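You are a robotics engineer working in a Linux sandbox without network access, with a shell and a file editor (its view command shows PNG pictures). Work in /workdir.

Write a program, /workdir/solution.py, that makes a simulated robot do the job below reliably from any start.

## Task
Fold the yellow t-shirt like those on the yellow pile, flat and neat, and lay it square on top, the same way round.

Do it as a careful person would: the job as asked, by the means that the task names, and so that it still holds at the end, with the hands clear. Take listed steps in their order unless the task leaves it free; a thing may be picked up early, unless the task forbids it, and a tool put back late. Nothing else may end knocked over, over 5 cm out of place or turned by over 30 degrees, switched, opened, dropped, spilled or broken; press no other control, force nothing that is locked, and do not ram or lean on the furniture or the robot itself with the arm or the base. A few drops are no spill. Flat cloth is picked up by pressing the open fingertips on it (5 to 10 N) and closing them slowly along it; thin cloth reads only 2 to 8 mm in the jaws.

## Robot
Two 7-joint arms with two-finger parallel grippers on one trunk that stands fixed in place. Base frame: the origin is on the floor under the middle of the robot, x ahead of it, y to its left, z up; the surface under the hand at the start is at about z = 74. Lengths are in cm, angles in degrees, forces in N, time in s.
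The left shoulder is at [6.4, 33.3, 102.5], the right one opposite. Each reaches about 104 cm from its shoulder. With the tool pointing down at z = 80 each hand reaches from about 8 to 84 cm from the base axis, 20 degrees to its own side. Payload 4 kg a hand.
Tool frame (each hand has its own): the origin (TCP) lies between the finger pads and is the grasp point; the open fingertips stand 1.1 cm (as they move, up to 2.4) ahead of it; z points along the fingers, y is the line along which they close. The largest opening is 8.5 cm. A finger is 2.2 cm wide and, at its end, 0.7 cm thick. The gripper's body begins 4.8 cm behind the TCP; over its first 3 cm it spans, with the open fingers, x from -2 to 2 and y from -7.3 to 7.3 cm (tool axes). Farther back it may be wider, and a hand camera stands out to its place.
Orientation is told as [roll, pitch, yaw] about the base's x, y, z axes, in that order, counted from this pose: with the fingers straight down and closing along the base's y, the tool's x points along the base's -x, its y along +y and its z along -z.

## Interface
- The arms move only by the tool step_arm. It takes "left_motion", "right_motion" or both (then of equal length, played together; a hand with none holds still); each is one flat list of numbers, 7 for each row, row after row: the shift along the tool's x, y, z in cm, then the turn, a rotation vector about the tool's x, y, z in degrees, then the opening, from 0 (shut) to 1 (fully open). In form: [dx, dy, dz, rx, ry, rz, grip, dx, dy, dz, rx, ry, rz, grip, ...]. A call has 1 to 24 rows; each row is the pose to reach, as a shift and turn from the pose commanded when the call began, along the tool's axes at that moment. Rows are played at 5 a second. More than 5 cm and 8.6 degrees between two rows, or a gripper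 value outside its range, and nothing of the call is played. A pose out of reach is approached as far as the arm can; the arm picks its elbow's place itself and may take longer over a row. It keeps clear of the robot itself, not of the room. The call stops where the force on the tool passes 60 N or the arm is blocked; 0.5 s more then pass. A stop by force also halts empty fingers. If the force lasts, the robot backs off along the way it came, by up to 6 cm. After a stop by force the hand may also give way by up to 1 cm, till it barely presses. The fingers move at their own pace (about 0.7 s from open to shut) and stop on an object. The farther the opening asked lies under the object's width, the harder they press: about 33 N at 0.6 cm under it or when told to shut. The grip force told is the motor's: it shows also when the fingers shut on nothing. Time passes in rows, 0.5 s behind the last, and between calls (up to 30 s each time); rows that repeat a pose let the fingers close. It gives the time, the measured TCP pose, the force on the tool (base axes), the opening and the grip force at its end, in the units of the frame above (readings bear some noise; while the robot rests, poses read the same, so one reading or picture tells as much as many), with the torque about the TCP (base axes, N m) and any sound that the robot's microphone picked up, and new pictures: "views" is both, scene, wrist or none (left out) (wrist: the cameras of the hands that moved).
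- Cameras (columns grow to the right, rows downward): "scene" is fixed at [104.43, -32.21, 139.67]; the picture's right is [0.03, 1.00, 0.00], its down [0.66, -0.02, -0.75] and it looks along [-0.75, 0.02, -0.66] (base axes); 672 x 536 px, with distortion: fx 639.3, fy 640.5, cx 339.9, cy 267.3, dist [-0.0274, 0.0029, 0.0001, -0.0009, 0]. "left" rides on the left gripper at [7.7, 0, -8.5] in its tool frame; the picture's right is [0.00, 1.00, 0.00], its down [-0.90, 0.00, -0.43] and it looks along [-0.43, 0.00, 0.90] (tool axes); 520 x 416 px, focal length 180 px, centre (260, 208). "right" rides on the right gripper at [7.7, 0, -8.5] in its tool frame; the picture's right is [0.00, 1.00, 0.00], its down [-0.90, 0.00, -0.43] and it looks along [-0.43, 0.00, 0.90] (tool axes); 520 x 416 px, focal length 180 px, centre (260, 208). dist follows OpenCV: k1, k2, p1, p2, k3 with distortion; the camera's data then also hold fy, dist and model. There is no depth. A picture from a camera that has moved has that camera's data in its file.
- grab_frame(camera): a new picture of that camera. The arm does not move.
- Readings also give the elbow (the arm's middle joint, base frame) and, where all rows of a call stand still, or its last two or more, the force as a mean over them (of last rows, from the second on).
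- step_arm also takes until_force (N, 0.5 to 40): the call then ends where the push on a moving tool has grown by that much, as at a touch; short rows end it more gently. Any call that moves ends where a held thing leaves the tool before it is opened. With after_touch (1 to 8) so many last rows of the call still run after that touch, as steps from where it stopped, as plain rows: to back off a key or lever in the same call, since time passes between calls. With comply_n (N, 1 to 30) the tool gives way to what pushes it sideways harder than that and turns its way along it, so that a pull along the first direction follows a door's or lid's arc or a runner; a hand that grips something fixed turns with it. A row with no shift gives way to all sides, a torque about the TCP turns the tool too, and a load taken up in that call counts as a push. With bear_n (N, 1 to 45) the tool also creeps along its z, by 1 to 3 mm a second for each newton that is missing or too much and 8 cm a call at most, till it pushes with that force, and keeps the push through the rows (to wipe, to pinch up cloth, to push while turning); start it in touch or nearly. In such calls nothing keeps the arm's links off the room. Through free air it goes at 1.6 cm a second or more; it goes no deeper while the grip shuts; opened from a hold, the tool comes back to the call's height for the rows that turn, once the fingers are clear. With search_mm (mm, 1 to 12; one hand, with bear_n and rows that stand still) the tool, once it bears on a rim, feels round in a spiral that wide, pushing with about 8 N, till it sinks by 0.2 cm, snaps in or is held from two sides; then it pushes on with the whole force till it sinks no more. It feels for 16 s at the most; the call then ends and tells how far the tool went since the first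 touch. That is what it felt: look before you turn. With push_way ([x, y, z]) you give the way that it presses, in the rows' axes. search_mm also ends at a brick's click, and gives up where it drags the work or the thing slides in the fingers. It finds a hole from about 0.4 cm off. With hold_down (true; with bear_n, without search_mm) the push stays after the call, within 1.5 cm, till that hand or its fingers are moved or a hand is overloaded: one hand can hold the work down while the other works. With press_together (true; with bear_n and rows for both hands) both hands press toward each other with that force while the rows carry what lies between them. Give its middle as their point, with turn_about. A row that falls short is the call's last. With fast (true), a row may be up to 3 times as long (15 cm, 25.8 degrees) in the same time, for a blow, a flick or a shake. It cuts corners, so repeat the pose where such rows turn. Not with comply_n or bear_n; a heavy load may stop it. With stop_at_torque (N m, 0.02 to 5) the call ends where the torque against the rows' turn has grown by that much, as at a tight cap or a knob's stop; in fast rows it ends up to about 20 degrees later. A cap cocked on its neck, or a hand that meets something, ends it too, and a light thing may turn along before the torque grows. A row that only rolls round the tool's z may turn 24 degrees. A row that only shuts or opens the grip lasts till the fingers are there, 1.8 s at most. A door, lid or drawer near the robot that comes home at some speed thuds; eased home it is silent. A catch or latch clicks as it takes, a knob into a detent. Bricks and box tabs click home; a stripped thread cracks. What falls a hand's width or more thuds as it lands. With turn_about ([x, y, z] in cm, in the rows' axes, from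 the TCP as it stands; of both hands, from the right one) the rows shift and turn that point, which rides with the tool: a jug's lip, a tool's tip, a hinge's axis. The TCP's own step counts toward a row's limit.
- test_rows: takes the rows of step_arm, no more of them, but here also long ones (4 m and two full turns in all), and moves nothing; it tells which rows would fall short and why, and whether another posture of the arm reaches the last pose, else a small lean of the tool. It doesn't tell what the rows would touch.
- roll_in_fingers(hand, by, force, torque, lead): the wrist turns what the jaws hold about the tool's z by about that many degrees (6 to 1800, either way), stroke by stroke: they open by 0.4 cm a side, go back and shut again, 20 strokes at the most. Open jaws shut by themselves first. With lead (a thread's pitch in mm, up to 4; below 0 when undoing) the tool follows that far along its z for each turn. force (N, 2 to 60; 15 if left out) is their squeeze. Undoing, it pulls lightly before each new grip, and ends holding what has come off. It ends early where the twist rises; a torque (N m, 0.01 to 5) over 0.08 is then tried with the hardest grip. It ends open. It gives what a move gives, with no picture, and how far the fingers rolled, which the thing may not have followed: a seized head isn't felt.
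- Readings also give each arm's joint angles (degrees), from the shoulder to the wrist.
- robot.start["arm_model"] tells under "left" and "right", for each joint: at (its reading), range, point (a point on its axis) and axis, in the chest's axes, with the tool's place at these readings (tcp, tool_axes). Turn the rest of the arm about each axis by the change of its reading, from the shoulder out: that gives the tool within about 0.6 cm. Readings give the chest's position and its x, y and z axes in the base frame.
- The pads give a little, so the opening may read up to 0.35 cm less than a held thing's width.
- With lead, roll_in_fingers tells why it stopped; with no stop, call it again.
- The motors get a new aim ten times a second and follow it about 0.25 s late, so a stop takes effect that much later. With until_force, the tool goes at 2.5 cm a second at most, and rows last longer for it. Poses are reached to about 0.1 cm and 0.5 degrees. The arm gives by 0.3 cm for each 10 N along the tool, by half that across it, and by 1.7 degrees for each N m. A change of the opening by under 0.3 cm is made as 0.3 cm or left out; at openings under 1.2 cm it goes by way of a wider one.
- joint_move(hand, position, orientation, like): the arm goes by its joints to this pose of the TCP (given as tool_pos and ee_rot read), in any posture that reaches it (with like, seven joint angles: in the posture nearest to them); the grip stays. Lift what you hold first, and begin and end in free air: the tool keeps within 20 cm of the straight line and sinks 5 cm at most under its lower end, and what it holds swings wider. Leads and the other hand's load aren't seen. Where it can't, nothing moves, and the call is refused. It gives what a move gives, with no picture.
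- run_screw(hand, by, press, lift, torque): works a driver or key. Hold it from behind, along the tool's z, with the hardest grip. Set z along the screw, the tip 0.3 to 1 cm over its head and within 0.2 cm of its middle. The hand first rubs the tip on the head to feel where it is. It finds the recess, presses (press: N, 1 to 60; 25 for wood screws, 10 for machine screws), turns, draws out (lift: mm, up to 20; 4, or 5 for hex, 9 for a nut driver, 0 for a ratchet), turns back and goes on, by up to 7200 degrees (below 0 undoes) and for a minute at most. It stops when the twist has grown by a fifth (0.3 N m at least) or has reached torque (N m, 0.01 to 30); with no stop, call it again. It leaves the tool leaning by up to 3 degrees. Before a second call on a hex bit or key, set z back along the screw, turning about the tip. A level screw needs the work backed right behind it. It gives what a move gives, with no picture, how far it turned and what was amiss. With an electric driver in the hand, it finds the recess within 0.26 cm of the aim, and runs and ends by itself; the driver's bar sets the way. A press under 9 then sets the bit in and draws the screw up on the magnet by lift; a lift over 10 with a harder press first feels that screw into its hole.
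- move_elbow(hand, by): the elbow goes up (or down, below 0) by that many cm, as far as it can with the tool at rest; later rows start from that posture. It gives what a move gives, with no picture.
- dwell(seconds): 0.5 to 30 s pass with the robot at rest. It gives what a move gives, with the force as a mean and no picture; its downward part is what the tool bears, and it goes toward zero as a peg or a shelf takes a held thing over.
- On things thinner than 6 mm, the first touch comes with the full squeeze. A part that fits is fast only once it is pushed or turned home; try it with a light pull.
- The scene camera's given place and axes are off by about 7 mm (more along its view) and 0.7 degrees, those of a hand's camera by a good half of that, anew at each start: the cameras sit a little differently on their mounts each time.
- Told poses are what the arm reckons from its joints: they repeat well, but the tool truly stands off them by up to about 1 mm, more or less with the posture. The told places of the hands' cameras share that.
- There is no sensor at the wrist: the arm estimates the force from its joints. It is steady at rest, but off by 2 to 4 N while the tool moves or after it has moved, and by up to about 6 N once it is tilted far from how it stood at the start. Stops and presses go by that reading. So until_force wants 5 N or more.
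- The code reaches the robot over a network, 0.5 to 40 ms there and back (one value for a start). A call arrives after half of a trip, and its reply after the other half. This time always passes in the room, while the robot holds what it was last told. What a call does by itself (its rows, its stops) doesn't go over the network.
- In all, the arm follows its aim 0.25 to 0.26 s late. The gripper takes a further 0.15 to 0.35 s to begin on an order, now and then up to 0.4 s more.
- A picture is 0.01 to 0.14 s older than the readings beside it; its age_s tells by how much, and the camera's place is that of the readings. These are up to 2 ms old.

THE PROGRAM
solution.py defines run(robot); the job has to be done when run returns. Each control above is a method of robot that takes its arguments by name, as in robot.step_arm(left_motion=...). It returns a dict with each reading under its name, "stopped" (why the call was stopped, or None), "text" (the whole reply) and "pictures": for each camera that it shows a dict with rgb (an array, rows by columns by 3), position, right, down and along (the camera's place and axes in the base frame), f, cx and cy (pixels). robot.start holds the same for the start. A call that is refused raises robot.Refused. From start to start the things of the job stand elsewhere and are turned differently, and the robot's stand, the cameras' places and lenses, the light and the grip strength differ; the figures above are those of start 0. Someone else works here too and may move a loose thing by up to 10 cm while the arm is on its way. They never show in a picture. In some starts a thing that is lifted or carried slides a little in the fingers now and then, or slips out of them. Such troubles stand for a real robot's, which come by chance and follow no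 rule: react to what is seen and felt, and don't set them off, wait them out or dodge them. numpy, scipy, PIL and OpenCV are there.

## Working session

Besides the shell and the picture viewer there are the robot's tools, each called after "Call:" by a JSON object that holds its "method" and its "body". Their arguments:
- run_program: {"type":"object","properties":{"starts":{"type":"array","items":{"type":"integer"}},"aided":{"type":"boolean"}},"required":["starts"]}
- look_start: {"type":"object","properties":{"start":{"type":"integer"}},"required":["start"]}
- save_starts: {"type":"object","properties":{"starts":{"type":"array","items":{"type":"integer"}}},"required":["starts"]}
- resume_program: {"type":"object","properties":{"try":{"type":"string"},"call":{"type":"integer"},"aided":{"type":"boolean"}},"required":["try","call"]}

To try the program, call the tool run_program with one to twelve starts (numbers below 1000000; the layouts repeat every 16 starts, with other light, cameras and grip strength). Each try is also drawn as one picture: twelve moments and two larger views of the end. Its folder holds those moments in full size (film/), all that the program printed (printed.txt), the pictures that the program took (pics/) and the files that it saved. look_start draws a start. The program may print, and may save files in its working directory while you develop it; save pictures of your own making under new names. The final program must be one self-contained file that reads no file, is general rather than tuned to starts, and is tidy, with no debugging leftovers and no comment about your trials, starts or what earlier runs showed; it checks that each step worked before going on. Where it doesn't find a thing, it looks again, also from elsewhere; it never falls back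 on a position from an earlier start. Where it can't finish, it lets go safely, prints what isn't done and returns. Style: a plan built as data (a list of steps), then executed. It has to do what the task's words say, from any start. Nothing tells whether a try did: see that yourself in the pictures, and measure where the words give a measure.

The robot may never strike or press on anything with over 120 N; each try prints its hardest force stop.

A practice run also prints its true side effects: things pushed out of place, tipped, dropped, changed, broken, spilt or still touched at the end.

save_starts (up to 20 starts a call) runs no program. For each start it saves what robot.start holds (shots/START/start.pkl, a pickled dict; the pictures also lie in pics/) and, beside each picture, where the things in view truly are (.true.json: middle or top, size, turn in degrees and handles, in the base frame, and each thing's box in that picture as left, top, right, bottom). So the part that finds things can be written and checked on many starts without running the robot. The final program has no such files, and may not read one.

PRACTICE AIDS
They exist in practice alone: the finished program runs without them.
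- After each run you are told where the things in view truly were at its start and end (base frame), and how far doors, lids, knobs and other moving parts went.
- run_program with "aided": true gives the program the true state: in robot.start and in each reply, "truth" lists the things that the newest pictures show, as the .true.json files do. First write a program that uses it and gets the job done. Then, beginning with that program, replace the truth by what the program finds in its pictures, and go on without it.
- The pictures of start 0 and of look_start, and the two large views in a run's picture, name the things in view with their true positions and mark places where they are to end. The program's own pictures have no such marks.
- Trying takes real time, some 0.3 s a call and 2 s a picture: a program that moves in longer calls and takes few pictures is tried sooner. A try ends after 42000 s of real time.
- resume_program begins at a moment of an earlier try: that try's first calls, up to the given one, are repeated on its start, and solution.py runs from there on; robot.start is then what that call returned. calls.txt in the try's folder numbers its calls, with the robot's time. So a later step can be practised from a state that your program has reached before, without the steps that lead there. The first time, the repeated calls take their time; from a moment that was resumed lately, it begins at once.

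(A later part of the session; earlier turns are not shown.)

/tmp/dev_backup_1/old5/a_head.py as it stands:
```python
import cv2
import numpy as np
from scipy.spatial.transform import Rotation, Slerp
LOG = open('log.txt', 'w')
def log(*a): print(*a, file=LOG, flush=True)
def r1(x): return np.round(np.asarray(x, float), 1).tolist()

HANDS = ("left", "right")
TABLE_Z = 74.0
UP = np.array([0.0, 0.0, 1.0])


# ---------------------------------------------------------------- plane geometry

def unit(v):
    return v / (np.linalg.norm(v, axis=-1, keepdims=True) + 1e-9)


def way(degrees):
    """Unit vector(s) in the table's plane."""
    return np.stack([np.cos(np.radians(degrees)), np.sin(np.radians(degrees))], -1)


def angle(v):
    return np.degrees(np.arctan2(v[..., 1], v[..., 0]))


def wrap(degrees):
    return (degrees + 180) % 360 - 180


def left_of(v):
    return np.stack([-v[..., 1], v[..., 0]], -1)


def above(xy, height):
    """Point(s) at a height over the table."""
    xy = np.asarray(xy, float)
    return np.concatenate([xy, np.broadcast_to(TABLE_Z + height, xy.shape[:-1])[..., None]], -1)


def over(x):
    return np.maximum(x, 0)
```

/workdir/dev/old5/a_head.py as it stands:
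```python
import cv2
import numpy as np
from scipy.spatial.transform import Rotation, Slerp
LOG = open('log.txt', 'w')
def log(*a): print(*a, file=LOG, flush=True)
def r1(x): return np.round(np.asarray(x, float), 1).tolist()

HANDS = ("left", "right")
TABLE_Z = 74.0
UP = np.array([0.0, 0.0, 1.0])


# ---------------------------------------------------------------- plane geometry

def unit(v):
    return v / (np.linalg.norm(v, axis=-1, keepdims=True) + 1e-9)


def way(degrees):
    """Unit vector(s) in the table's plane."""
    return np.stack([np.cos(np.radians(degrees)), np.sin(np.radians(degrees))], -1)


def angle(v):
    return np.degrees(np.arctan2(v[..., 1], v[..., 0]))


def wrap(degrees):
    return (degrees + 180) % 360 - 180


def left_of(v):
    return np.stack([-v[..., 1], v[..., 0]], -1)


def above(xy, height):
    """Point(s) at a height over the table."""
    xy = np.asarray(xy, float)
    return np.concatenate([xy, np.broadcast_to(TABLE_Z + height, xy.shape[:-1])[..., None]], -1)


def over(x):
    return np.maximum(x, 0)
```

```bash
cd /workdir; cat dev/mock.py dev/mockrun.py dev/mall.sh dev/load.py dev/build.sh dev/ed.py dev/strip.py; ls shots | head -30
```

```text
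"""Kinematic stand-in for the robot: checks row limits, reach and joint ranges."""
import numpy as np, pickle, copy
from scipy.spatial.transform import Rotation as Rot
R0=np.diag([-1.,1,-1])
class Refused(Exception): pass
class Kin:
    def __init__(s,m,chest):
        s.q0=np.radians(m['at']); s.P=np.array(m['point'])+chest; s.A=np.array(m['axis'],float); s.A/=np.linalg.norm(s.A,axis=1)[:,None]
        s.t=np.array(m['tcp'])+chest; s.R=Rot.from_matrix(np.array(m['tool_axes']).T).as_matrix(); s.lim=np.radians(m['range'])
    def fk(s,q):
        R=np.eye(3); t=np.zeros(3); P=[];A=[]
        Q=Rot.from_rotvec(s.A*(q-s.q0)[:,None]).as_matrix()
        for i in range(7):
            P.append(R@s.P[i]+t); A.append(R@s.A[i])
            t=t+R@(s.P[i]-Q[i]@s.P[i]); R=R@Q[i]
        return R@s.t+t,R@s.R,np.array(P),np.array(A)
    def ik(s,q,p,R,it=30):
        q=q.copy()
        for k in range(it):
            t,Q,P,A=s.fk(q)
            e=np.r_[(p-t)/30,Rot.from_matrix(R@Q.T).as_rotvec()]
            J=np.vstack([np.cross(A,t-P).T/30,A.T])
            Ji=J.T@np.linalg.inv(J@J.T+2e-3*np.eye(6))
            dq=Ji@e
            if k<2: dq+=(np.eye(7)-Ji@J)@(-0.05*q*np.array([0,0,1,0,1,0,0.3]))
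            dq*=min(1,0.3/np.abs(dq).max())
            q=np.clip(q+dq,s.lim[:,0],s.lim[:,1])
            if k>2 and np.abs(e).max()<5e-4: break
        t,Q,P,A=s.fk(q)
        return q,np.linalg.norm(p-t),np.degrees(Rot.from_matrix(R@Q.T).magnitude())
class Mock:
    Refused=Refused
    def __init__(s,start,world=None):
        import json
        s.start=pickle.load(open(f'/workdir/shots/{start}/start.pkl','rb'))
        seen={}
        for c in ['scene','left','right']:
            for t in json.load(open(f'/workdir/shots/{start}/pics/000_{c}.true.json'))['things']:
                t.pop('box',None); seen[json.dumps(t)]=t
        s.start['truth']=list(seen.values())
        s.K={h:Kin(s.start['arm_model'][h],np.array(s.start['chest position'])) for h in('left','right')}
        s.q={h:s.K[h].q0.copy() for h in s.K}; s.w={h:8.5 for h in s.K}; s.t=0; s.short=0; s.world=world; s.calls=0; s.mingap=99; s.near={}; s.film=[]
    def pose(s,h): return s.K[h].fk(s.q[h])[:2]
    def reply(s,stopped=None):
        s.calls+=1
        r={'stopped':stopped,'text':'','clock':round(s.t,1),'pictures':{},'truth':s.world.truth() if s.world else s.start['truth']}
        for h in s.K:
            p,R,P,A=s.K[h].fk(s.q[h])
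            r[h+'_tool_pos']=[float(v) for v in p.round(2)]; r[h+'_ee_rot']=[float(v) for v in Rot.from_matrix(R@R0).as_euler('xyz',degrees=True).round(1)]
            r[h+'_force']=r[h+'_mean force']=[0,0,round(s.push(h),1)]; r[h+'_width']=s.world.width(h,s.w[h]) if s.world else max(s.w[h],0.4); r[h+'_joint angles']=[float(v) for v in np.degrees(s.q[h]).round(1)]; r[h+'_elbow']=list(P[3]); r[h+'_grasp_force']=0
        return r
    def push(s,h):
        p,R=s.pose(h); sn=0.637-(8.5-s.w[h])/2/5.715; t=p+R[:,2]*(1.1+5.715*(np.sqrt(1-sn*sn)-0.771)); z=t[2]-1.1*abs(R[2,0])-(s.w[h]/2+.7)*abs(R[2,1])
        g=s.world.ground(np.array([[t[0],t[1],99.]]))[0]+.3 if s.world else 74.4
        if s.world and g>80 and (np.linalg.norm(s.world.P[s.world.P[:,2]>80,:2]-t[:2],axis=1)<4).any(): g+=1.2
        box=p-8*R[:,2]-6.2*R[:,0]; cam=p-8.5*R[:,2]+9*R[:,0]
        if g>70 and min(box[2],cam[2])<74.7: print('  MOCK: gripper body at the table',h)
        F=max(0,(g-z)*20)
        if F>30: print(f'  MOCK: {h} presses {F:.0f} N call {s.calls+1}')
        return F
    def gap(s):
        pts={}
        for h in s.K:
            p,R,P,A=s.K[h].fk(s.q[h]); c=[P[1],P[3],P[5],p-5*R[:,2]]
            pts[h]=np.vstack([np.linspace(c[i],c[i+1],10) for i in range(3)])
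        return np.linalg.norm(pts['left'][:,None]-pts['right'][None],axis=2).min()
    def step_arm(s,left_motion=None,right_motion=None,fast=False,until_force=None,views=None,bear_n=None,**kw):
        M={h:np.array(m,float).reshape(-1,7) for h,m in(('left',left_motion),('right',right_motion)) if m is not None}
        n={len(m) for m in M.values()}; assert len(n)==1; n=n.pop(); assert 1<=n<=24
        k=3 if fast else 1; P0={h:s.pose(h) for h in M}
        for h,m in M.items():
            assert np.isfinite(m).all()
            d=np.linalg.norm(np.diff(np.vstack([np.zeros(3),m[:,:3]]),axis=0),axis=1)
            Rs=Rot.from_rotvec(np.vstack([np.zeros(3),m[:,3:6]]),degrees=True); a=np.degrees((Rs[:-1].inv()*Rs[1:]).magnitude())
            if d.max()>5*k or a.max()>8.6*k or m[:,6].min()<0 or m[:,6].max()>1: raise Refused(f'row too far {d.max():.1f} {a.max():.1f}')
        stopped=None; creep={h:0 for h in M}
        for i in range(n):
            qs={h:s.q[h].copy() for h in M}
            for h,m in M.items():
                creep[h]+=.4*(bool(bear_n) and s.push(h)<3); p=P0[h][0]+P0[h][1]@(m[i,:3]+[0,0,creep[h]]); R=P0[h][1]@Rot.from_rotvec(m[i,3:6],degrees=True).as_matrix()
                s.q[h],ep,er=s.K[h].ik(s.q[h],p,R); s.w[h]=8.5*m[i,6]
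                if ep>0.5 or er>2:
                    print(f'  MOCK: {h} row {i+1}/{n} short by {ep:.1f} cm {er:.0f} deg at {p.round()} q={np.degrees(s.q[h]).round()}'); s.short+=1; stopped='short'
                if s.push(h)>(until_force or 1e9)/2: stopped='the force on the tool changed by as much as was asked'
            if until_force and s.world and len(s.world.held)==2 and s.world.taut(s): stopped='taut'
            s.t+=max(0.2,max(np.degrees(np.abs(s.q[h]-qs[h]).max()) for h in M)/50)
            g=s.gap(); s.mingap=min(s.mingap,g)
            if g<13: s.near[s.calls+1]=min(s.near.get(s.calls+1,99),round(g))
            if s.world: s.world.step(s)
            if stopped: break
        s.t+=0.5
        if s.world: s.world.step(s); s.world.step(s); s.film.append(s.world.top())
        return s.reply(stopped)
    def joint_move(s,hand,position,orientation,like):
        print('  MOCK: joint_move',hand); s.q[hand]=s.K[hand].ik(np.radians(like),np.array(position),Rot.from_euler('xyz',orientation,degrees=True).as_matrix()@R0,200)[0]; s.t+=4; return s.reply()
    def move_elbow(s,hand,by): s.t+=1; return s.reply()
    def dwell(s,seconds): s.t+=seconds; return s.reply()
    def test_rows(s,**kw): return s.reply()
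    def grab_frame(s,camera):
        r=s.reply()
        if camera=='scene': r['pictures']={'scene':s.start['pictures']['scene']}; return r
        p,R=s.pose(camera)
        cam=dict(position=p+R@[7.7,0,-8.5],right=R[:,1],down=R@[-.902,0,-.431],along=R@[-.431,0,.902],f=180.5,cx=260.,cy=208.)
        cam['rgb']=s.world.render(cam) if s.world else np.zeros((416,520,3),np.uint8)
        r['pictures']={camera:cam}; return r
import sys,runpy,os,numpy as np,cv2
sys.path.insert(0,'/workdir/dev'); from mock import Mock; from world import World
exec(open('/workdir/dev/ortho.py').read())
for k in map(int,sys.argv[1:]):
    os.makedirs(f'/tmp/mr/{k}',exist_ok=True); os.chdir(f'/tmp/mr/{k}')
    m=Mock(k%16); m.world=World(m,Table(*front_edge(list(m.start['pictures'].values()))),k); m.start['truth']=m.world.truth()
    try: runpy.run_path('/workdir/solution.py')['run'](m)
    finally:
        print(k,'time',round(m.t),'calls',m.calls,'short',m.short,'gap',round(m.mingap),m.near)
        F=[f for i,f in enumerate(m.film) if i==0 or np.abs(f.astype(int)-m.film[i-1]).mean()>.25]
        while len(F)%5: F.append(F[0]*0)
        cv2.imwrite(f'/tmp/mr/{k}/film.png',np.vstack([np.hstack(F[i:i+5]) for i in range(0,len(F),5)])[...,::-1])
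cd /workdir
(OMP_NUM_THREADS=1 python3 dev/mockrun.py 0 1 2 3 4 5 6 7 > /tmp/o1 2>&1 & OMP_NUM_THREADS=1 python3 dev/mockrun.py 8 9 10 11 12 13 14 15 > /tmp/o2 2>&1; wait); cat /tmp/o1 /tmp/o2 | grep -v "joint_move" | uniq -w 22 | cut -c1-150
for k in $(seq 0 15); do echo $k $(grep -ho "early.*" /tmp/mr/$k/log.txt) pushes $(grep -c "   push " /tmp/mr/$k/log.txt) swings $(grep -c "   swing " /tmp/mr/$k/log.txt) $(grep "TIGHT\|FLIP" /tmp/mr/$k/log.txt | sed 's/TIGHT /T/'); done
import json,glob,os,sys,pickle
os.makedirs('/tmp/mr',exist_ok=True); _c=os.getcwd(); os.chdir('/tmp/mr')
for _f in ('a_head','b_arm','c_see'): exec(open(f'/workdir/dev/{_f}.py').read())
os.chdir(_c)
def loadcam(f):
    c=json.load(open(f[:-4]+'.json')); c={k:(np.array(v) if isinstance(v,list) else v) for k,v in c.items()}
    c['rgb']=cv2.imread(f)[...,::-1].copy(); return c
def pics(run): return sorted(glob.glob(f'/workdir/runs/{run}/pics/*.png'))
def starts(k): return [loadcam(f'/workdir/shots/{k}/pics/000_{c}.png') for c in ('scene','left','right')]
def tile(ims,cols,out='/workdir/pics/v.png'):
    h=max(i.shape[0] for i in ims); w=max(i.shape[1] for i in ims)
    ims=[np.pad(i,((0,h-i.shape[0]),(0,w-i.shape[1]),(0,0))) for i in ims]
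    while len(ims)%cols: ims.append(ims[0]*0)
    cv2.imwrite(out,np.vstack([np.hstack(ims[i:i+cols]) for i in range(0,len(ims),cols)]))
def picture_of(d,call):
    G=[int(l.split()[0]) for l in open(d+'/calls.txt') if 'grab_frame' in l]
    return sorted(glob.glob(d+'/pics/*.png'))[3+G.index(call)]
cd /workdir && cat dev/a_head.py dev/b_arm.py dev/c_see.py dev/key.py dev/d_job.py > solution.py
def edit(f,*pairs):
    s=open(f).read()
    for a,b in pairs:
        assert s.count(a)==1,(a,s.count(a))
        s=s.replace(a,b)
    open(f,'w').write(s)
def cut(f,a,b,new):
    s=open(f).read(); i=s.index(a); j=s.index(b,i) if b else len(s)
    open(f,'w').write(s[:i]+new+s[j:])
exec(open('/workdir/dev/load.py').read())
def topview(c,centre,first,half=(32,26),z=.4,S=4):
    G=Grid(np.array(centre,float),first,(-half[1],half[1],-half[0],half[0]),1/S)
    return sample(c,above(G.xy,z),c['rgb'])[::-1,::-1,::-1].copy()
def truths(run):
    out=[];n=None
    for l in open(f'/workdir/runs/{run}/log.txt'):
        if l.startswith('['): n=int(l[1:l.index(']')]); tag=l.split(']')[1].split(' t=')[0]
        if l.startswith('   truth'): out.append((n,tag,eval(l[9:])))
    return out
def into_of(run): return front_edge(largest(table_seen([loadcam(f'/workdir/runs/{run}/pics/000_{c}.png') for c in HANDS])))[0]
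def shot_at(run,n,cam="right"):
    fs=[f for f in pics(run) if cam in os.path.basename(f)]; return loadcam(min(fs,key=lambda f:abs(int(os.path.basename(f)[:3])-n)))
def stages(run,which=None,S=4,half=(30,26)):
    ims=[]; into=into_of(run); T=[t for t in truths(run) if 'look' in t[1]]
    R=[f for f in pics(run) if 'right.png' in f][4:]; R=R[:5]+R[6:]
    for i,(n,tag,t) in enumerate(T):
        if which is not None and i not in which: continue
        C=np.array(t['corners'])[:,:2]; c=(C.min(0)+C.max(0))/2
        im=topview(loadcam(R[i]),c,into,half,z=7.8 if t['top_z']>80 and np.array(t['corners'])[:,2].mean()>77 else .5,S=S)
        ims.append(cv2.putText(im,f"{run.split('start')[1]}:{n+1} z{t['top_z']}",(2,12),0,.42,(0,0,255),1))
    return ims
0
1
10
11
12
13
14
15
2
3
4
5
6
7
8
9
```

```bash
cd /workdir; python3 dev/ann2.py 012 tail 7 0.8 34:80-125 39:70-115 46:1-62 41:1-50 37:1-40 39:1-35 43:1-35 44:1-35 47:1-40 40:1-40
```

```text
19
```

View /workdir/pics/v.png

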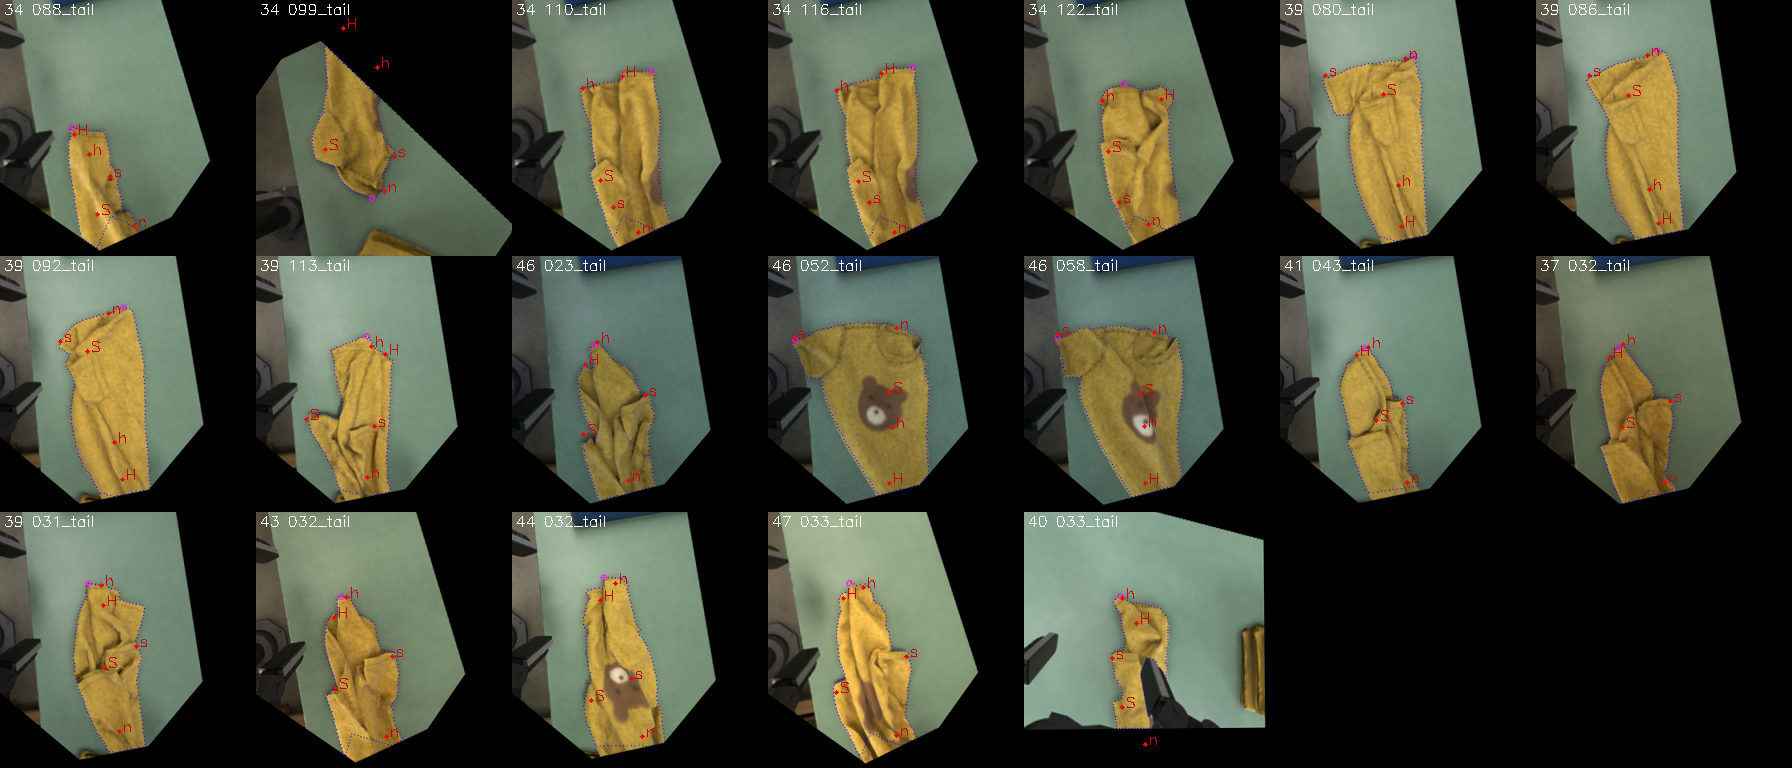

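```bash
cd /workdir; ls; ls dev; wc -l dev/*.py | tail -40; cat dev/a_head.py
```

```text
dev
pics
runs
shots
solution.py
start0
a_head.py
ann.py
ann2.py
b_arm.py
base.py
brief.sh
build.sh
c_see.py
d_job.py
d_job9.py
e2.py
e3.py
e4.py
ed.py
key.py
lay16.py
lib.py
load.py
mall.sh
mh.sh
mock.py
mockrun.py
old
old12
old5
old6
old9
ortho.py
see.py
sheet.py
sheet2.py
sol9.py
strip.py
t1.py
topmap.py
vs.py
world.py
    71 dev/a_head.py
    17 dev/ann.py
    19 dev/ann2.py
   355 dev/b_arm.py
    97 dev/base.py
   247 dev/c_see.py
   761 dev/d_job.py
   691 dev/d_job9.py
    47 dev/e2.py
   244 dev/e3.py
    60 dev/e4.py
     9 dev/ed.py
     7 dev/key.py
    16 dev/lay16.py
    68 dev/lib.py
    17 dev/load.py
   105 dev/mock.py
    12 dev/mockrun.py
    15 dev/ortho.py
    52 dev/see.py
    12 dev/sheet.py
    10 dev/sheet2.py
  1332 dev/sol9.py
    22 dev/strip.py
    15 dev/t1.py
    32 dev/topmap.py
    14 dev/vs.py
   103 dev/world.py
  4450 total
from collections.abc import Callable
from contextlib import suppress
from dataclasses import dataclass

import cv2
import numpy as np
from scipy.ndimage import map_coordinates
from scipy.optimize import least_squares
from scipy.spatial.transform import Rotation, Slerp
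LOG = open('log.txt', 'w')  #dev
def log(*a): print(*a, file=LOG, flush=True)  #dev
def r1(x): return np.round(np.asarray(x, float), 1).tolist()  #dev

HANDS = ("left", "right")
TABLE_Z = 74.0
UP = np.array([0.0, 0.0, 1.0])


# ---------------------------------------------------------------- plane geometry

def unit(v):
    return v / (np.linalg.norm(v, axis=-1, keepdims=True) + 1e-9)


def way(degrees):
    """Unit vector(s) in the table's plane."""
    return np.stack([np.cos(np.radians(degrees)), np.sin(np.radians(degrees))], -1)


def angle(v):
    return np.degrees(np.arctan2(v[..., 1], v[..., 0]))


def wrap(degrees):
    return (degrees + 180) % 360 - 180


def left_of(v):
    return np.stack([-v[..., 1], v[..., 0]], -1)


def above(xy, height):
    """Point(s) at a height over the table."""
    xy = np.asarray(xy, float)
    return np.concatenate([xy, np.broadcast_to(TABLE_Z + height, xy.shape[:-1])[..., None]], -1)


def over(x):
    return np.maximum(x, 0)


def apart(a, b):
    return np.linalg.norm(a - b, axis=-1)


class Frame:
    """A garment's own axes on the table: y runs toward the collar, x to the right of that."""

    def __init__(self, origin, up):
        self.origin, self.up, self.right = origin, up, -left_of(up)

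    def at(self, x, y):
        return self.origin + np.multiply.outer(x, self.right) + np.multiply.outer(y, self.up)

    def own(self, xy):
        return (xy - self.origin) @ self.right, (xy - self.origin) @ self.up


class Setback(Exception):
    """A step did not work out; the text says how."""
```

```bash
cd /workdir; cat dev/b_arm.py; cat dev/key.py; cat dev/build.sh; cat dev/ed.py
```

```text
# ---------------------------------------------------------------- the arms

SHOULDER = {"left": np.array([6.2, 33.1, 102.5]), "right": np.array([6.2, -33.1, 102.5])}
UPPER_ARM, FOREARM, HAND = 42.1, 31.4, 33.3     # the hand: from the wrist to the fingertips
TIP = 2.3                                       # nearly shut fingertips stand this far ahead of the TCP
FULL_OPEN = 8.5
FLIP = np.diag([-1.0, 1, -1])                   # the tool's axes where its orientation reads zero
FREE_AIR = TABLE_Z + 17                         # above all that stands on the table
CAMERA = np.array([7.7, 0.0, -8.5 - TIP])       # from the fingertips, in the tool's axes
BULK = np.array([[0, 0, -2, 1.8], [0, 3.5, -7, 2.5], [0, -3.5, -7, 2.5], [0, 0, -13, 5], [0, 0, -22, 5],
                 [0, 0, -33, 6], [7.5, 2, -12, 2.5], [7.5, -2, -12, 2.5], [-3.5, 0, -12, 3]])  # balls
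RADII = np.r_[BULK[:, 3], [5.5] * 7]


def tool(heading, lean=0.0, roll=0.0):
    """Tool axes: the camera faces along the heading, the fingers lean that way and roll to the left."""
    heading, lean, roll = (a[..., None] for a in np.broadcast_arrays(*map(np.radians, (heading, lean, roll))))
    ahead = np.concatenate([np.cos(heading), np.sin(heading), 0 * heading], -1)
    up = np.cos(roll) * UP + np.sin(roll) * np.cross(ahead, UP)
    sine, cosine = np.sin(lean), np.cos(lean)
    return np.stack([cosine * ahead + sine * up, np.cross(ahead, up), sine * ahead - cosine * up], -1)


def heading_of(axes):
    return angle(axes[:2, 1]) + 90


def between(first, second, share):
    return Slerp([0, 1], Rotation.from_matrix([first, second]))(share).as_matrix()


def sag(axes):
    """How far the lowest corner of nearly shut fingers lies under the middle of their tips."""
    return 1.1 * abs(axes[2, 0]) + 2.0 * abs(axes[2, 1])


def heel(axes):
    """From where a leaning finger meets the cloth to the middle of its tip."""
    return axes[:, 0] * (0.8, 0.8, 1.1) * np.clip(axes[2, 0] / 0.3, -1, 1)


def other(hand):
    return HANDS[hand == "left"]


def bearing(hand, point):
    return angle(np.asarray(point)[..., :2] - SHOULDER[hand][:2])


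def arm_joints(hand, tip, fingers):
    """Wrist and (raised) elbow for fingertips at `tip` that point along `fingers`."""
    wrist = tip - HAND * fingers
    line = wrist - SHOULDER[hand]
    far = np.linalg.norm(line, axis=-1, keepdims=True)
    out = line / far
    run = np.clip((far ** 2 + UPPER_ARM ** 2 - FOREARM ** 2) / (2 * far), -UPPER_ARM, UPPER_ARM)
    rise = np.sqrt(UPPER_ARM ** 2 - run ** 2)
    return wrist, SHOULDER[hand] + run * out + rise * unit(UP - out * out[..., 2:])


def upright_joints(hand, tip, axes):
    """About the joint angles with which the arm takes this pose, its elbow raised."""
    wrist, elbow = arm_joints(hand, tip, axes[:, 2])
    sense, own = -1 if hand == "left" else 1, bearing(hand, wrist)
    upper, fore, fingers = (np.degrees(np.arctan2(link[:2] @ way(own), link[2]))
                            for link in (elbow - SHOULDER[hand], wrist - elbow, axes[:, 2]))
    return wrap(np.array([sense * own, upper, 0, fore - upper, 0, fingers - fore, sense * (heading_of(axes) - own)]))


def elbow_out(hand, tip, fingers):
    """How far the elbow stands out from over the shoulder; near zero the arm is apt to turn over."""
    wrist, elbow = arm_joints(hand, tip, fingers)
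    return ((elbow - SHOULDER[hand])[..., :2] * way(bearing(hand, wrist))).sum(-1)


def wrist_bend(hand, tip, fingers):
    wrist, elbow = arm_joints(hand, tip, fingers)
    return np.degrees(np.arccos(np.clip((unit(wrist - elbow) * fingers).sum(-1), -1, 1)))


def strain(hand, tip, fingers):
    """Above zero where the arm cannot take this pose."""
    far = apart(tip - HAND * fingers, SHOULDER[hand])
    return np.max([far - 71.8, 26.5 - far, (wrist_bend(hand, tip, fingers) - 111) / 3], 0)


def within_reach(hand, tip):
    """The point, drawn in level toward the shoulder if the stretched arm does not come so far."""
    out = tip - SHOULDER[hand]
    share = min(1, np.sqrt(over(104 ** 2 - out[2] ** 2)) / np.linalg.norm(out[:2]))
    return SHOULDER[hand] + out * (share, share, 1)


def eased(hand, tip, axes):
    """The axes, tilted no more than the arm needs to hold the fingertips there."""
    if strain(hand, tip, axes[:, 2]) <= 0:
        return axes
    tilts = np.arange(-90, 100, 0.5)
    turns = Rotation.from_rotvec(np.outer(tilts, np.r_[way(bearing(hand, tip) - 90), 0]), degrees=True)
    best = np.argmin(1000 * over(strain(hand, tip, turns.apply(axes[:, 2]))) + np.abs(tilts))
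    return turns[best].as_matrix() @ axes


def lean_table():
    leans = np.array(sorted(range(-20, 92, 2), key=abs))
    out, height = np.meshgrid(np.arange(0.5, 120), np.arange(0, 72, 2), indexing="ij")
    tip = above(np.stack([out, 0 * out], -1) + SHOULDER["left"][:2], height)[:, :, None]
    fine = strain("left", tip, tool(0, leans)[..., 2]) <= -0.5
    return np.where(fine.any(-1), leans[fine.argmax(-1)], 180)


LEANS = lean_table()


def lean_needed(hand, xy, height):
    """Least lean with which the hand reaches these places; 180 where it cannot."""
    return LEANS[np.minimum(apart(xy, SHOULDER[hand][:2]), 119).astype(int), int(min(height, 70) / 2)]


def effort(hand, xy, height=0):
    """A cost for working at these places, which rises steeply toward the end of the reach."""
    lean = np.abs(lean_needed(hand, xy, height))
    if height > 8:
        return over(lean - 60) / 10 + 100 * (lean > 84)
    return (lean / 40) ** 2 + over(lean - 42) / 2 + 100 * (lean > 54)


def body(hand, tip, axes):
    """The centres of the balls (see RADII) that fill gripper and arm."""
    wrist, elbow = arm_joints(hand, tip, axes[..., 2])
    links = [wrist + share * (elbow - wrist) for share in (1 / 3, 2 / 3, 1)]
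    links += [elbow + share * (SHOULDER[hand] - elbow) for share in (0.25, 0.5, 0.75, 1)]
    gripper = tip[..., None, :] + np.einsum("...ij,bj->...bi", axes, BULK[:, :3])
    return np.concatenate([gripper, np.stack(links, -2)], -2)


def room_between(left, right):
    """The gap between two bodies."""
    square = (left ** 2).sum(-1)[..., None] + (right ** 2).sum(-1)[..., None, :] - 2 * left @ np.swapaxes(right, -1, -2)
    return (np.sqrt(over(square)) - RADII - RADII[:, None]).min((-1, -2))


def crowding(left_xy, right_xy, height=0):
    """A cost for the arms being in each other's way with their fingertips at these places."""
    bodies = [body(hand, above(xy, height), tool(bearing(hand, xy), np.minimum(lean_needed(hand, xy, height), 90)))
              for hand, xy in zip(HANDS, (left_xy, right_xy))]
    return (over(10 - room_between(*bodies)) / 5) ** 2


# How a hand may stand on a point: the cost of a degree off the heading, the most lean, the most roll.
PINCHING, LAYING, LOOSE, ALOFT = (1 / 25, 55, 0), (1 / 20, 55, 30), (1 / 90, 55, 0), (1 / 60, 86, 75)


def postures(hand, tip, headings, manner):
    """The best few ways (costs, axes) to stand on a point, near one of these headings."""
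    twisting, most_lean, most_roll = manner
    own = bearing(hand, tip)
    heads = wrap(np.r_[np.arange(-120, 121, 10), np.array(headings) - own])
    head, lean, roll = (a.ravel() for a in np.meshgrid(
        own + heads[np.abs(heads) < 130], np.arange(-24, most_lean, 2), np.arange(-most_roll, most_roll + 1, 15)))
    axes = tool(head, lean, roll)
    fingers = axes[..., 2]
    tilt = np.degrees(np.arccos(-fingers[:, 2]))
    stretch = np.maximum(strain(hand, tip, fingers), strain(hand, tip + 3 * UP, fingers))
    cost = (twisting * np.min([np.abs(wrap(head - h)) for h in headings], 0) + np.abs(head - own) / 300
            + over(np.abs(head - own) - 90) / 10 + tilt / 40 + over(tilt - most_lean + 15) / 6 + np.abs(roll) / (most_roll + 10)
            + 20 * over(stretch + 0.4) + over(28 - wrist_bend(hand, tip, fingers)) / 8 + over(8 - elbow_out(hand, tip, fingers)) / 4)
    order = np.argsort(cost)
    kinds = np.unique((head // 20 * 10000 + lean // 10 * 100 + roll // 15)[order], return_index=True)[1]
    best = order[np.sort(kinds)[:80 if most_roll else 30]]
    return cost[best], axes[best]


def view_pose(hand, xy, height):
    """A pose whose camera, at this height, has the place in the middle of what the fingers leave free."""
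    head, leans = bearing(hand, xy), np.arange(-2, 70, 2)
    axes = tool(head, leans)
    tips = above(xy - np.outer(height * np.tan(np.radians(leans - 6)), way(head)), height) - axes @ CAMERA
    best = np.argmin(100 * over(strain(hand, tips, axes[..., 2]) + 2) + 3 * over(7 - elbow_out(hand, tips, axes[..., 2])) + np.abs(leans - 10))
    return tips[best], axes[best], FULL_OPEN


class Arms:
    """Moves the fingertips of one or both hands along straight legs."""

    def __init__(self, robot):
        self.robot = robot
        self.state = dict(robot.start)
        self.opening = {hand: min(self.width(hand), FULL_OPEN) for hand in HANDS}
        self.opening = {hand: w if w > 2 else 0.0 for hand, w in self.opening.items()}  #dev
        self.calls, self.truths = 0, {}  #dev
        self.note(robot.start)  #dev

    def note(self, reply):  #dev
        for t in reply.get('truth', []):  #dev
            if t['name'] == 'yellow t-shirt': self.truths['shirt'] = t  #dev
            if t['name'].startswith('folded'): self.truths[round((t['centre'][2] - 75) / 2.1)] = t  #dev
  #dev
    def call(self, control, **arguments):
        try:
            reply = getattr(self.robot, control)(**arguments)
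        except self.robot.Refused as refusal:
            raise Setback(f"the robot refused a move ({refusal})") from None
        self.state.update(reply)
        self.calls += 1; self.note(reply)  #dev
        return reply

    def axes(self, hand):
        turn = Rotation.from_euler("xyz", self.state[hand + "_ee_rot"], degrees=True)
        return turn.as_matrix() @ FLIP

    def tip(self, hand):
        return np.array(self.state[hand + "_tool_pos"], float) + TIP * self.axes(hand)[:, 2]

    def body(self, hand):
        return body(hand, self.tip(hand), self.axes(hand))

    def width(self, hand):
        return self.state[hand + "_width"]

    def push(self, hand):
        return self.state[hand + "_force"][2]

    def picture(self, camera):
        return self.call("grab_frame", camera=camera)["pictures"][camera]

    def stances(self, tips, headings, manner, near=None):
        """Tool axes for each of these hands on its point, with room between the arms, and like those in `near`."""
        options = {hand: postures(hand, tip, headings[hand], manner) for hand, tip in tips.items()}
        bodies = [body(hand, tips[hand], options[hand][1]) if hand in tips else self.body(hand)[None] for hand in HANDS]
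        costs = [options[hand][0] if hand in tips else np.zeros(1) for hand in HANDS]
        if near:
            costs = [cost + Rotation.from_matrix(near[hand].T @ options[hand][1]).magnitude() ** 2 for hand, cost in zip(HANDS, costs)]
        gap = room_between(bodies[0][:, None], bodies[1][None])
        cost = costs[0][:, None] + costs[1] + over(9 - gap) / 2 + 2 * over(4 - gap)
        best = dict(zip(HANDS, np.unravel_index(np.argmin(cost), cost.shape)))
        return {hand: options[hand][1][best[hand]] for hand in tips}

    def rows(self, legs, fast=False):
        """Cuts legs into rows. A leg maps a hand to (fingertips, axes, opening), None keeping a part;
        it may also name its least number of "rows" and its longest "step"."""
        hands = [hand for hand in HANDS if any(hand in leg for leg in legs)]
        now = {hand: (self.tip(hand), self.axes(hand), self.opening[hand]) for hand in hands}
        rows = {hand: [] for hand in hands}
        shares = np.linspace(0, 1, 21)
        for leg in legs:
            need, moves = np.full(20, leg.get("rows", 1) / 20.01), {}
            for hand in hands:
                start = now[hand]
                goal = [old if new is None else new for new, old in zip((*leg.get(hand, ()), None, None, None), start)]
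                goal[0] = within_reach(hand, goal[0])
                turns = Rotation.from_matrix([start[1]] + [
                    eased(hand, start[0] + s * (goal[0] - start[0]), axes)
                    for s, axes in zip(shares[1:], between(start[1], goal[1], shares[1:]))])
                step = apart(goal[0], start[0]) / 20 / leg.get("step", 13.5 if fast else 4.5)
                swing = np.degrees((turns[1:] * turns[:-1].inv()).magnitude()) / (24 if fast else 8)
                need = np.maximum(need, np.maximum(step, swing))
                moves[hand] = start, goal, Slerp(shares, turns)
                now[hand] = goal[0], turns[-1].as_matrix(), goal[2]
            total = np.r_[0, np.cumsum(need)]
            for s in np.interp(np.linspace(0, total[-1], int(np.ceil(total[-1])) + 1)[1:], total, shares):
                for hand, (start, goal, turns) in moves.items():
                    rows[hand].append((start[0] + s * (goal[0] - start[0]), turns(s).as_matrix(),
                                       start[2] + s * (goal[2] - start[2])))
        return rows

    def clearance(self, rows):
        """The least gap between the arms along these rows."""
        return room_between(*(body(hand, *(np.array([row[i] for row in rows[hand]]) for i in (0, 1)))
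                              if hand in rows else self.body(hand) for hand in HANDS)).min()

    def play(self, rows, **options):
        """Plays rows; tells whether a touch that was asked for ended them."""
        if self.clearance(rows) < 3.5: log('   TIGHT', self.calls + 1, round(self.clearance(rows), 1))  #dev
        for first in range(0, len(next(iter(rows.values()))), 24):
            goals = {}
            for hand, path in rows.items():
                here, axes, flat = np.array(self.state[hand + "_tool_pos"]), self.axes(hand), []
                for goals[hand], turned, self.opening[hand] in path[first:first + 24]:
                    flat += [*(axes.T @ (goals[hand] - TIP * turned[:, 2] - here)),
                             *Rotation.from_matrix(axes.T @ turned).as_rotvec(degrees=True),
                             np.clip(self.opening[hand] / FULL_OPEN, 0, 1)]
                options[hand + "_motion"] = [float(x) for x in flat]
            stopped = self.call("step_arm", **options)["stopped"]
            if stopped and "until_force" in options:
                return True
            if stopped:
                raise Setback(stopped)
            if any(apart(goal, self.tip(hand)) > 2.5 for hand, goal in goals.items()):
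                log('   SHORT', ' '.join(l for l in self.state['text'].split(chr(10)) if not l.startswith(('left_', 'right_', 'chest')))[:400])  #dev
                raise Setback("an arm fell short")
        return False

    def go(self, *legs, **options):
        return self.play(self.rows(legs, options.get("fast")), **options)

    def swing(self, hand, tip, axes):
        """Goes to a pose in free air by the joints, into the posture with the elbow raised, if the robot can."""
        turn = Rotation.from_matrix(axes @ FLIP).as_euler("xyz", degrees=True)
        log('   swing', hand, [round(q) for q in self.state[hand + "_joint angles"]], '->', r1(upright_joints(hand, tip, axes)))  #dev
        with suppress(self.robot.Refused):
            self.state.update(self.robot.joint_move(hand=hand, position=(tip - TIP * axes[:, 2]).tolist(), orientation=turn.tolist(),
                                                    like=upright_joints(hand, tip, axes).tolist()))
            self.calls += 1; log('     done', [round(q) for q in self.state[hand + "_joint angles"]], self.state['clock'], self.state.get('stopped'))  #dev

    def straighten(self, hands, most=30):
        """Raises again an elbow that has drifted aside, and turns back a wrist that has turned over."""
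        for hand in hands:
            joints = self.state[hand + "_joint angles"]
            if self.tip(hand)[2] > FREE_AIR - 1 and (abs(joints[2]) > most or abs(joints[4]) > most + 45 or joints[5] < 0):
                self.swing(hand, self.tip(hand), self.axes(hand))

    def travel(self, goals):
        """Takes empty hands up and quickly through free air, one after the other where they would meet."""
        first = {hand: (self.tip(hand) + UP * min(FREE_AIR - self.tip(hand)[2], 12), None, goal[2])
                 for hand, goal in goals.items() if self.tip(hand)[2] < FREE_AIR - 3}
        awkward = [hand for hand, (tip, axes, _) in goals.items()
                   if self.state[hand + "_joint angles"][1] < 7 or elbow_out(hand, tip, axes[:, 2]) < 5]
        if awkward:
            leaving = {hand: goal for hand, goal in goals.items() if hand not in awkward and goal[0][2] > FREE_AIR}
            if first or leaving:
                self.go(first, leaving, fast=True)
            for hand in awkward:
                tip, axes, _ = goals[hand]
                self.swing(hand, tip + over(FREE_AIR - tip[2]) * UP, axes)
            first = {}
        goals = {hand: goal for hand, goal in goals.items()
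                 if apart(goal[0], self.tip(hand)) + abs(goal[2] - self.opening[hand]) > 0.6 or hand not in awkward}
        options = []
        for order in [[goals]] * bool(goals) + [[{hand: goals[hand]} for hand in hands] for hands in (HANDS, HANDS[::-1]) if len(goals) > 1]:
            options.append(self.rows([first] * bool(first) + order, True))
            if self.clearance(options[-1]) > 5:
                break
        if options:
            self.play(max(options, key=lambda rows: min(self.clearance(rows), 5)), fast=True)
        self.straighten(goals)

    def unwinding(self, hand, goal):
        """A pose on the way to the goal that unwinds the wrist's last joint."""
        model = self.robot.start["arm_model"][hand]
        sense = np.sign(np.dot(model["axis"][6], model["tool_axes"][2]))
        roll = -0.6 * sense * self.state[hand + "_joint angles"][6]
        return (self.tip(hand) + goal[0]) / 2, self.axes(hand) @ Rotation.from_euler("z", roll, degrees=True).as_matrix()

    def show(self, tag):  #dev
        st = self.state  #dev
        log(f"[{self.calls}] {tag} t={st['clock']}", *[f"\n    {h[0]}: {r1(self.tip(h))} head {wrap(heading_of(self.axes(h))):.0f} lean {np.degrees(np.arcsin(self.axes(h)[2,0])):.0f} roll {np.degrees(np.arcsin(self.axes(h)[2,1])):.0f} F{st[h+'_force']} w{st[h+'_width']} q{[round(q) for q in st[h+'_joint angles']]}" for h in HANDS])  #dev
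  #dev
    def tell(self, frame=None):  #dev
        t = self.truths.get('shirt')  #dev
        if not t: return  #dev
        own = lambda P: [r1([*frame.own(np.array(p[:2])), p[2] - 74]) for p in P] if frame else P  #dev
        log('   truth', 'own', own(t['own_corners']), 'neck', own([t['neck']]), 'corners', own(t['corners']), {k: t[k] for k in t if k not in ('own_corners', 'neck', 'corners', 'name', 'box')})  #dev
KEY={(49.0, -57.0): 0, (44.0, -53.0): 1, (42.0, -56.0): 2, (43.0, -57.0): 3, (49.0, -59.0): 4, (32.0, -48.0): 5, (42.0, -46.0): 6, (44.0, -62.0): 7, (45.0, -11.0): 8, (38.0, -57.0): 9, (48.0, -25.0): 10, (48.0, -58.0): 11, (40.0, -52.0): 12, (39.0, -49.0): 13, (44.0, -50.0): 14, (46.0, -43.0): 15}  #dev
V = {}  #dev
def variants(robot):  #dev
    p = np.array(robot.start['right_tool_pos'][:2]); k = KEY[min(KEY, key=lambda q: np.linalg.norm(p - q))]  #dev
    i = [2, 3, 4, 5, 7, 8, 9, 10, 11, 12, 14, 15, 0, 1, 6, 13].index(k)  #dev
    V.update(again=i % 3 == 1, redo=i % 3 != 1, more=[0, 0.6, 1.2][i // 2 % 3], near=[1.9, 1.3][i // 6 % 2], stop=375)  #dev
    log('start', k, V)  #dev
cd /workdir && cat dev/a_head.py dev/b_arm.py dev/c_see.py dev/key.py dev/d_job.py > solution.py
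def edit(f,*pairs):
    s=open(f).read()
    for a,b in pairs:
        assert s.count(a)==1,(a,s.count(a))
        s=s.replace(a,b)
    open(f,'w').write(s)
def cut(f,a,b,new):
    s=open(f).read(); i=s.index(a); j=s.index(b,i) if b else len(s)
    open(f,'w').write(s[:i]+new+s[j:])
```

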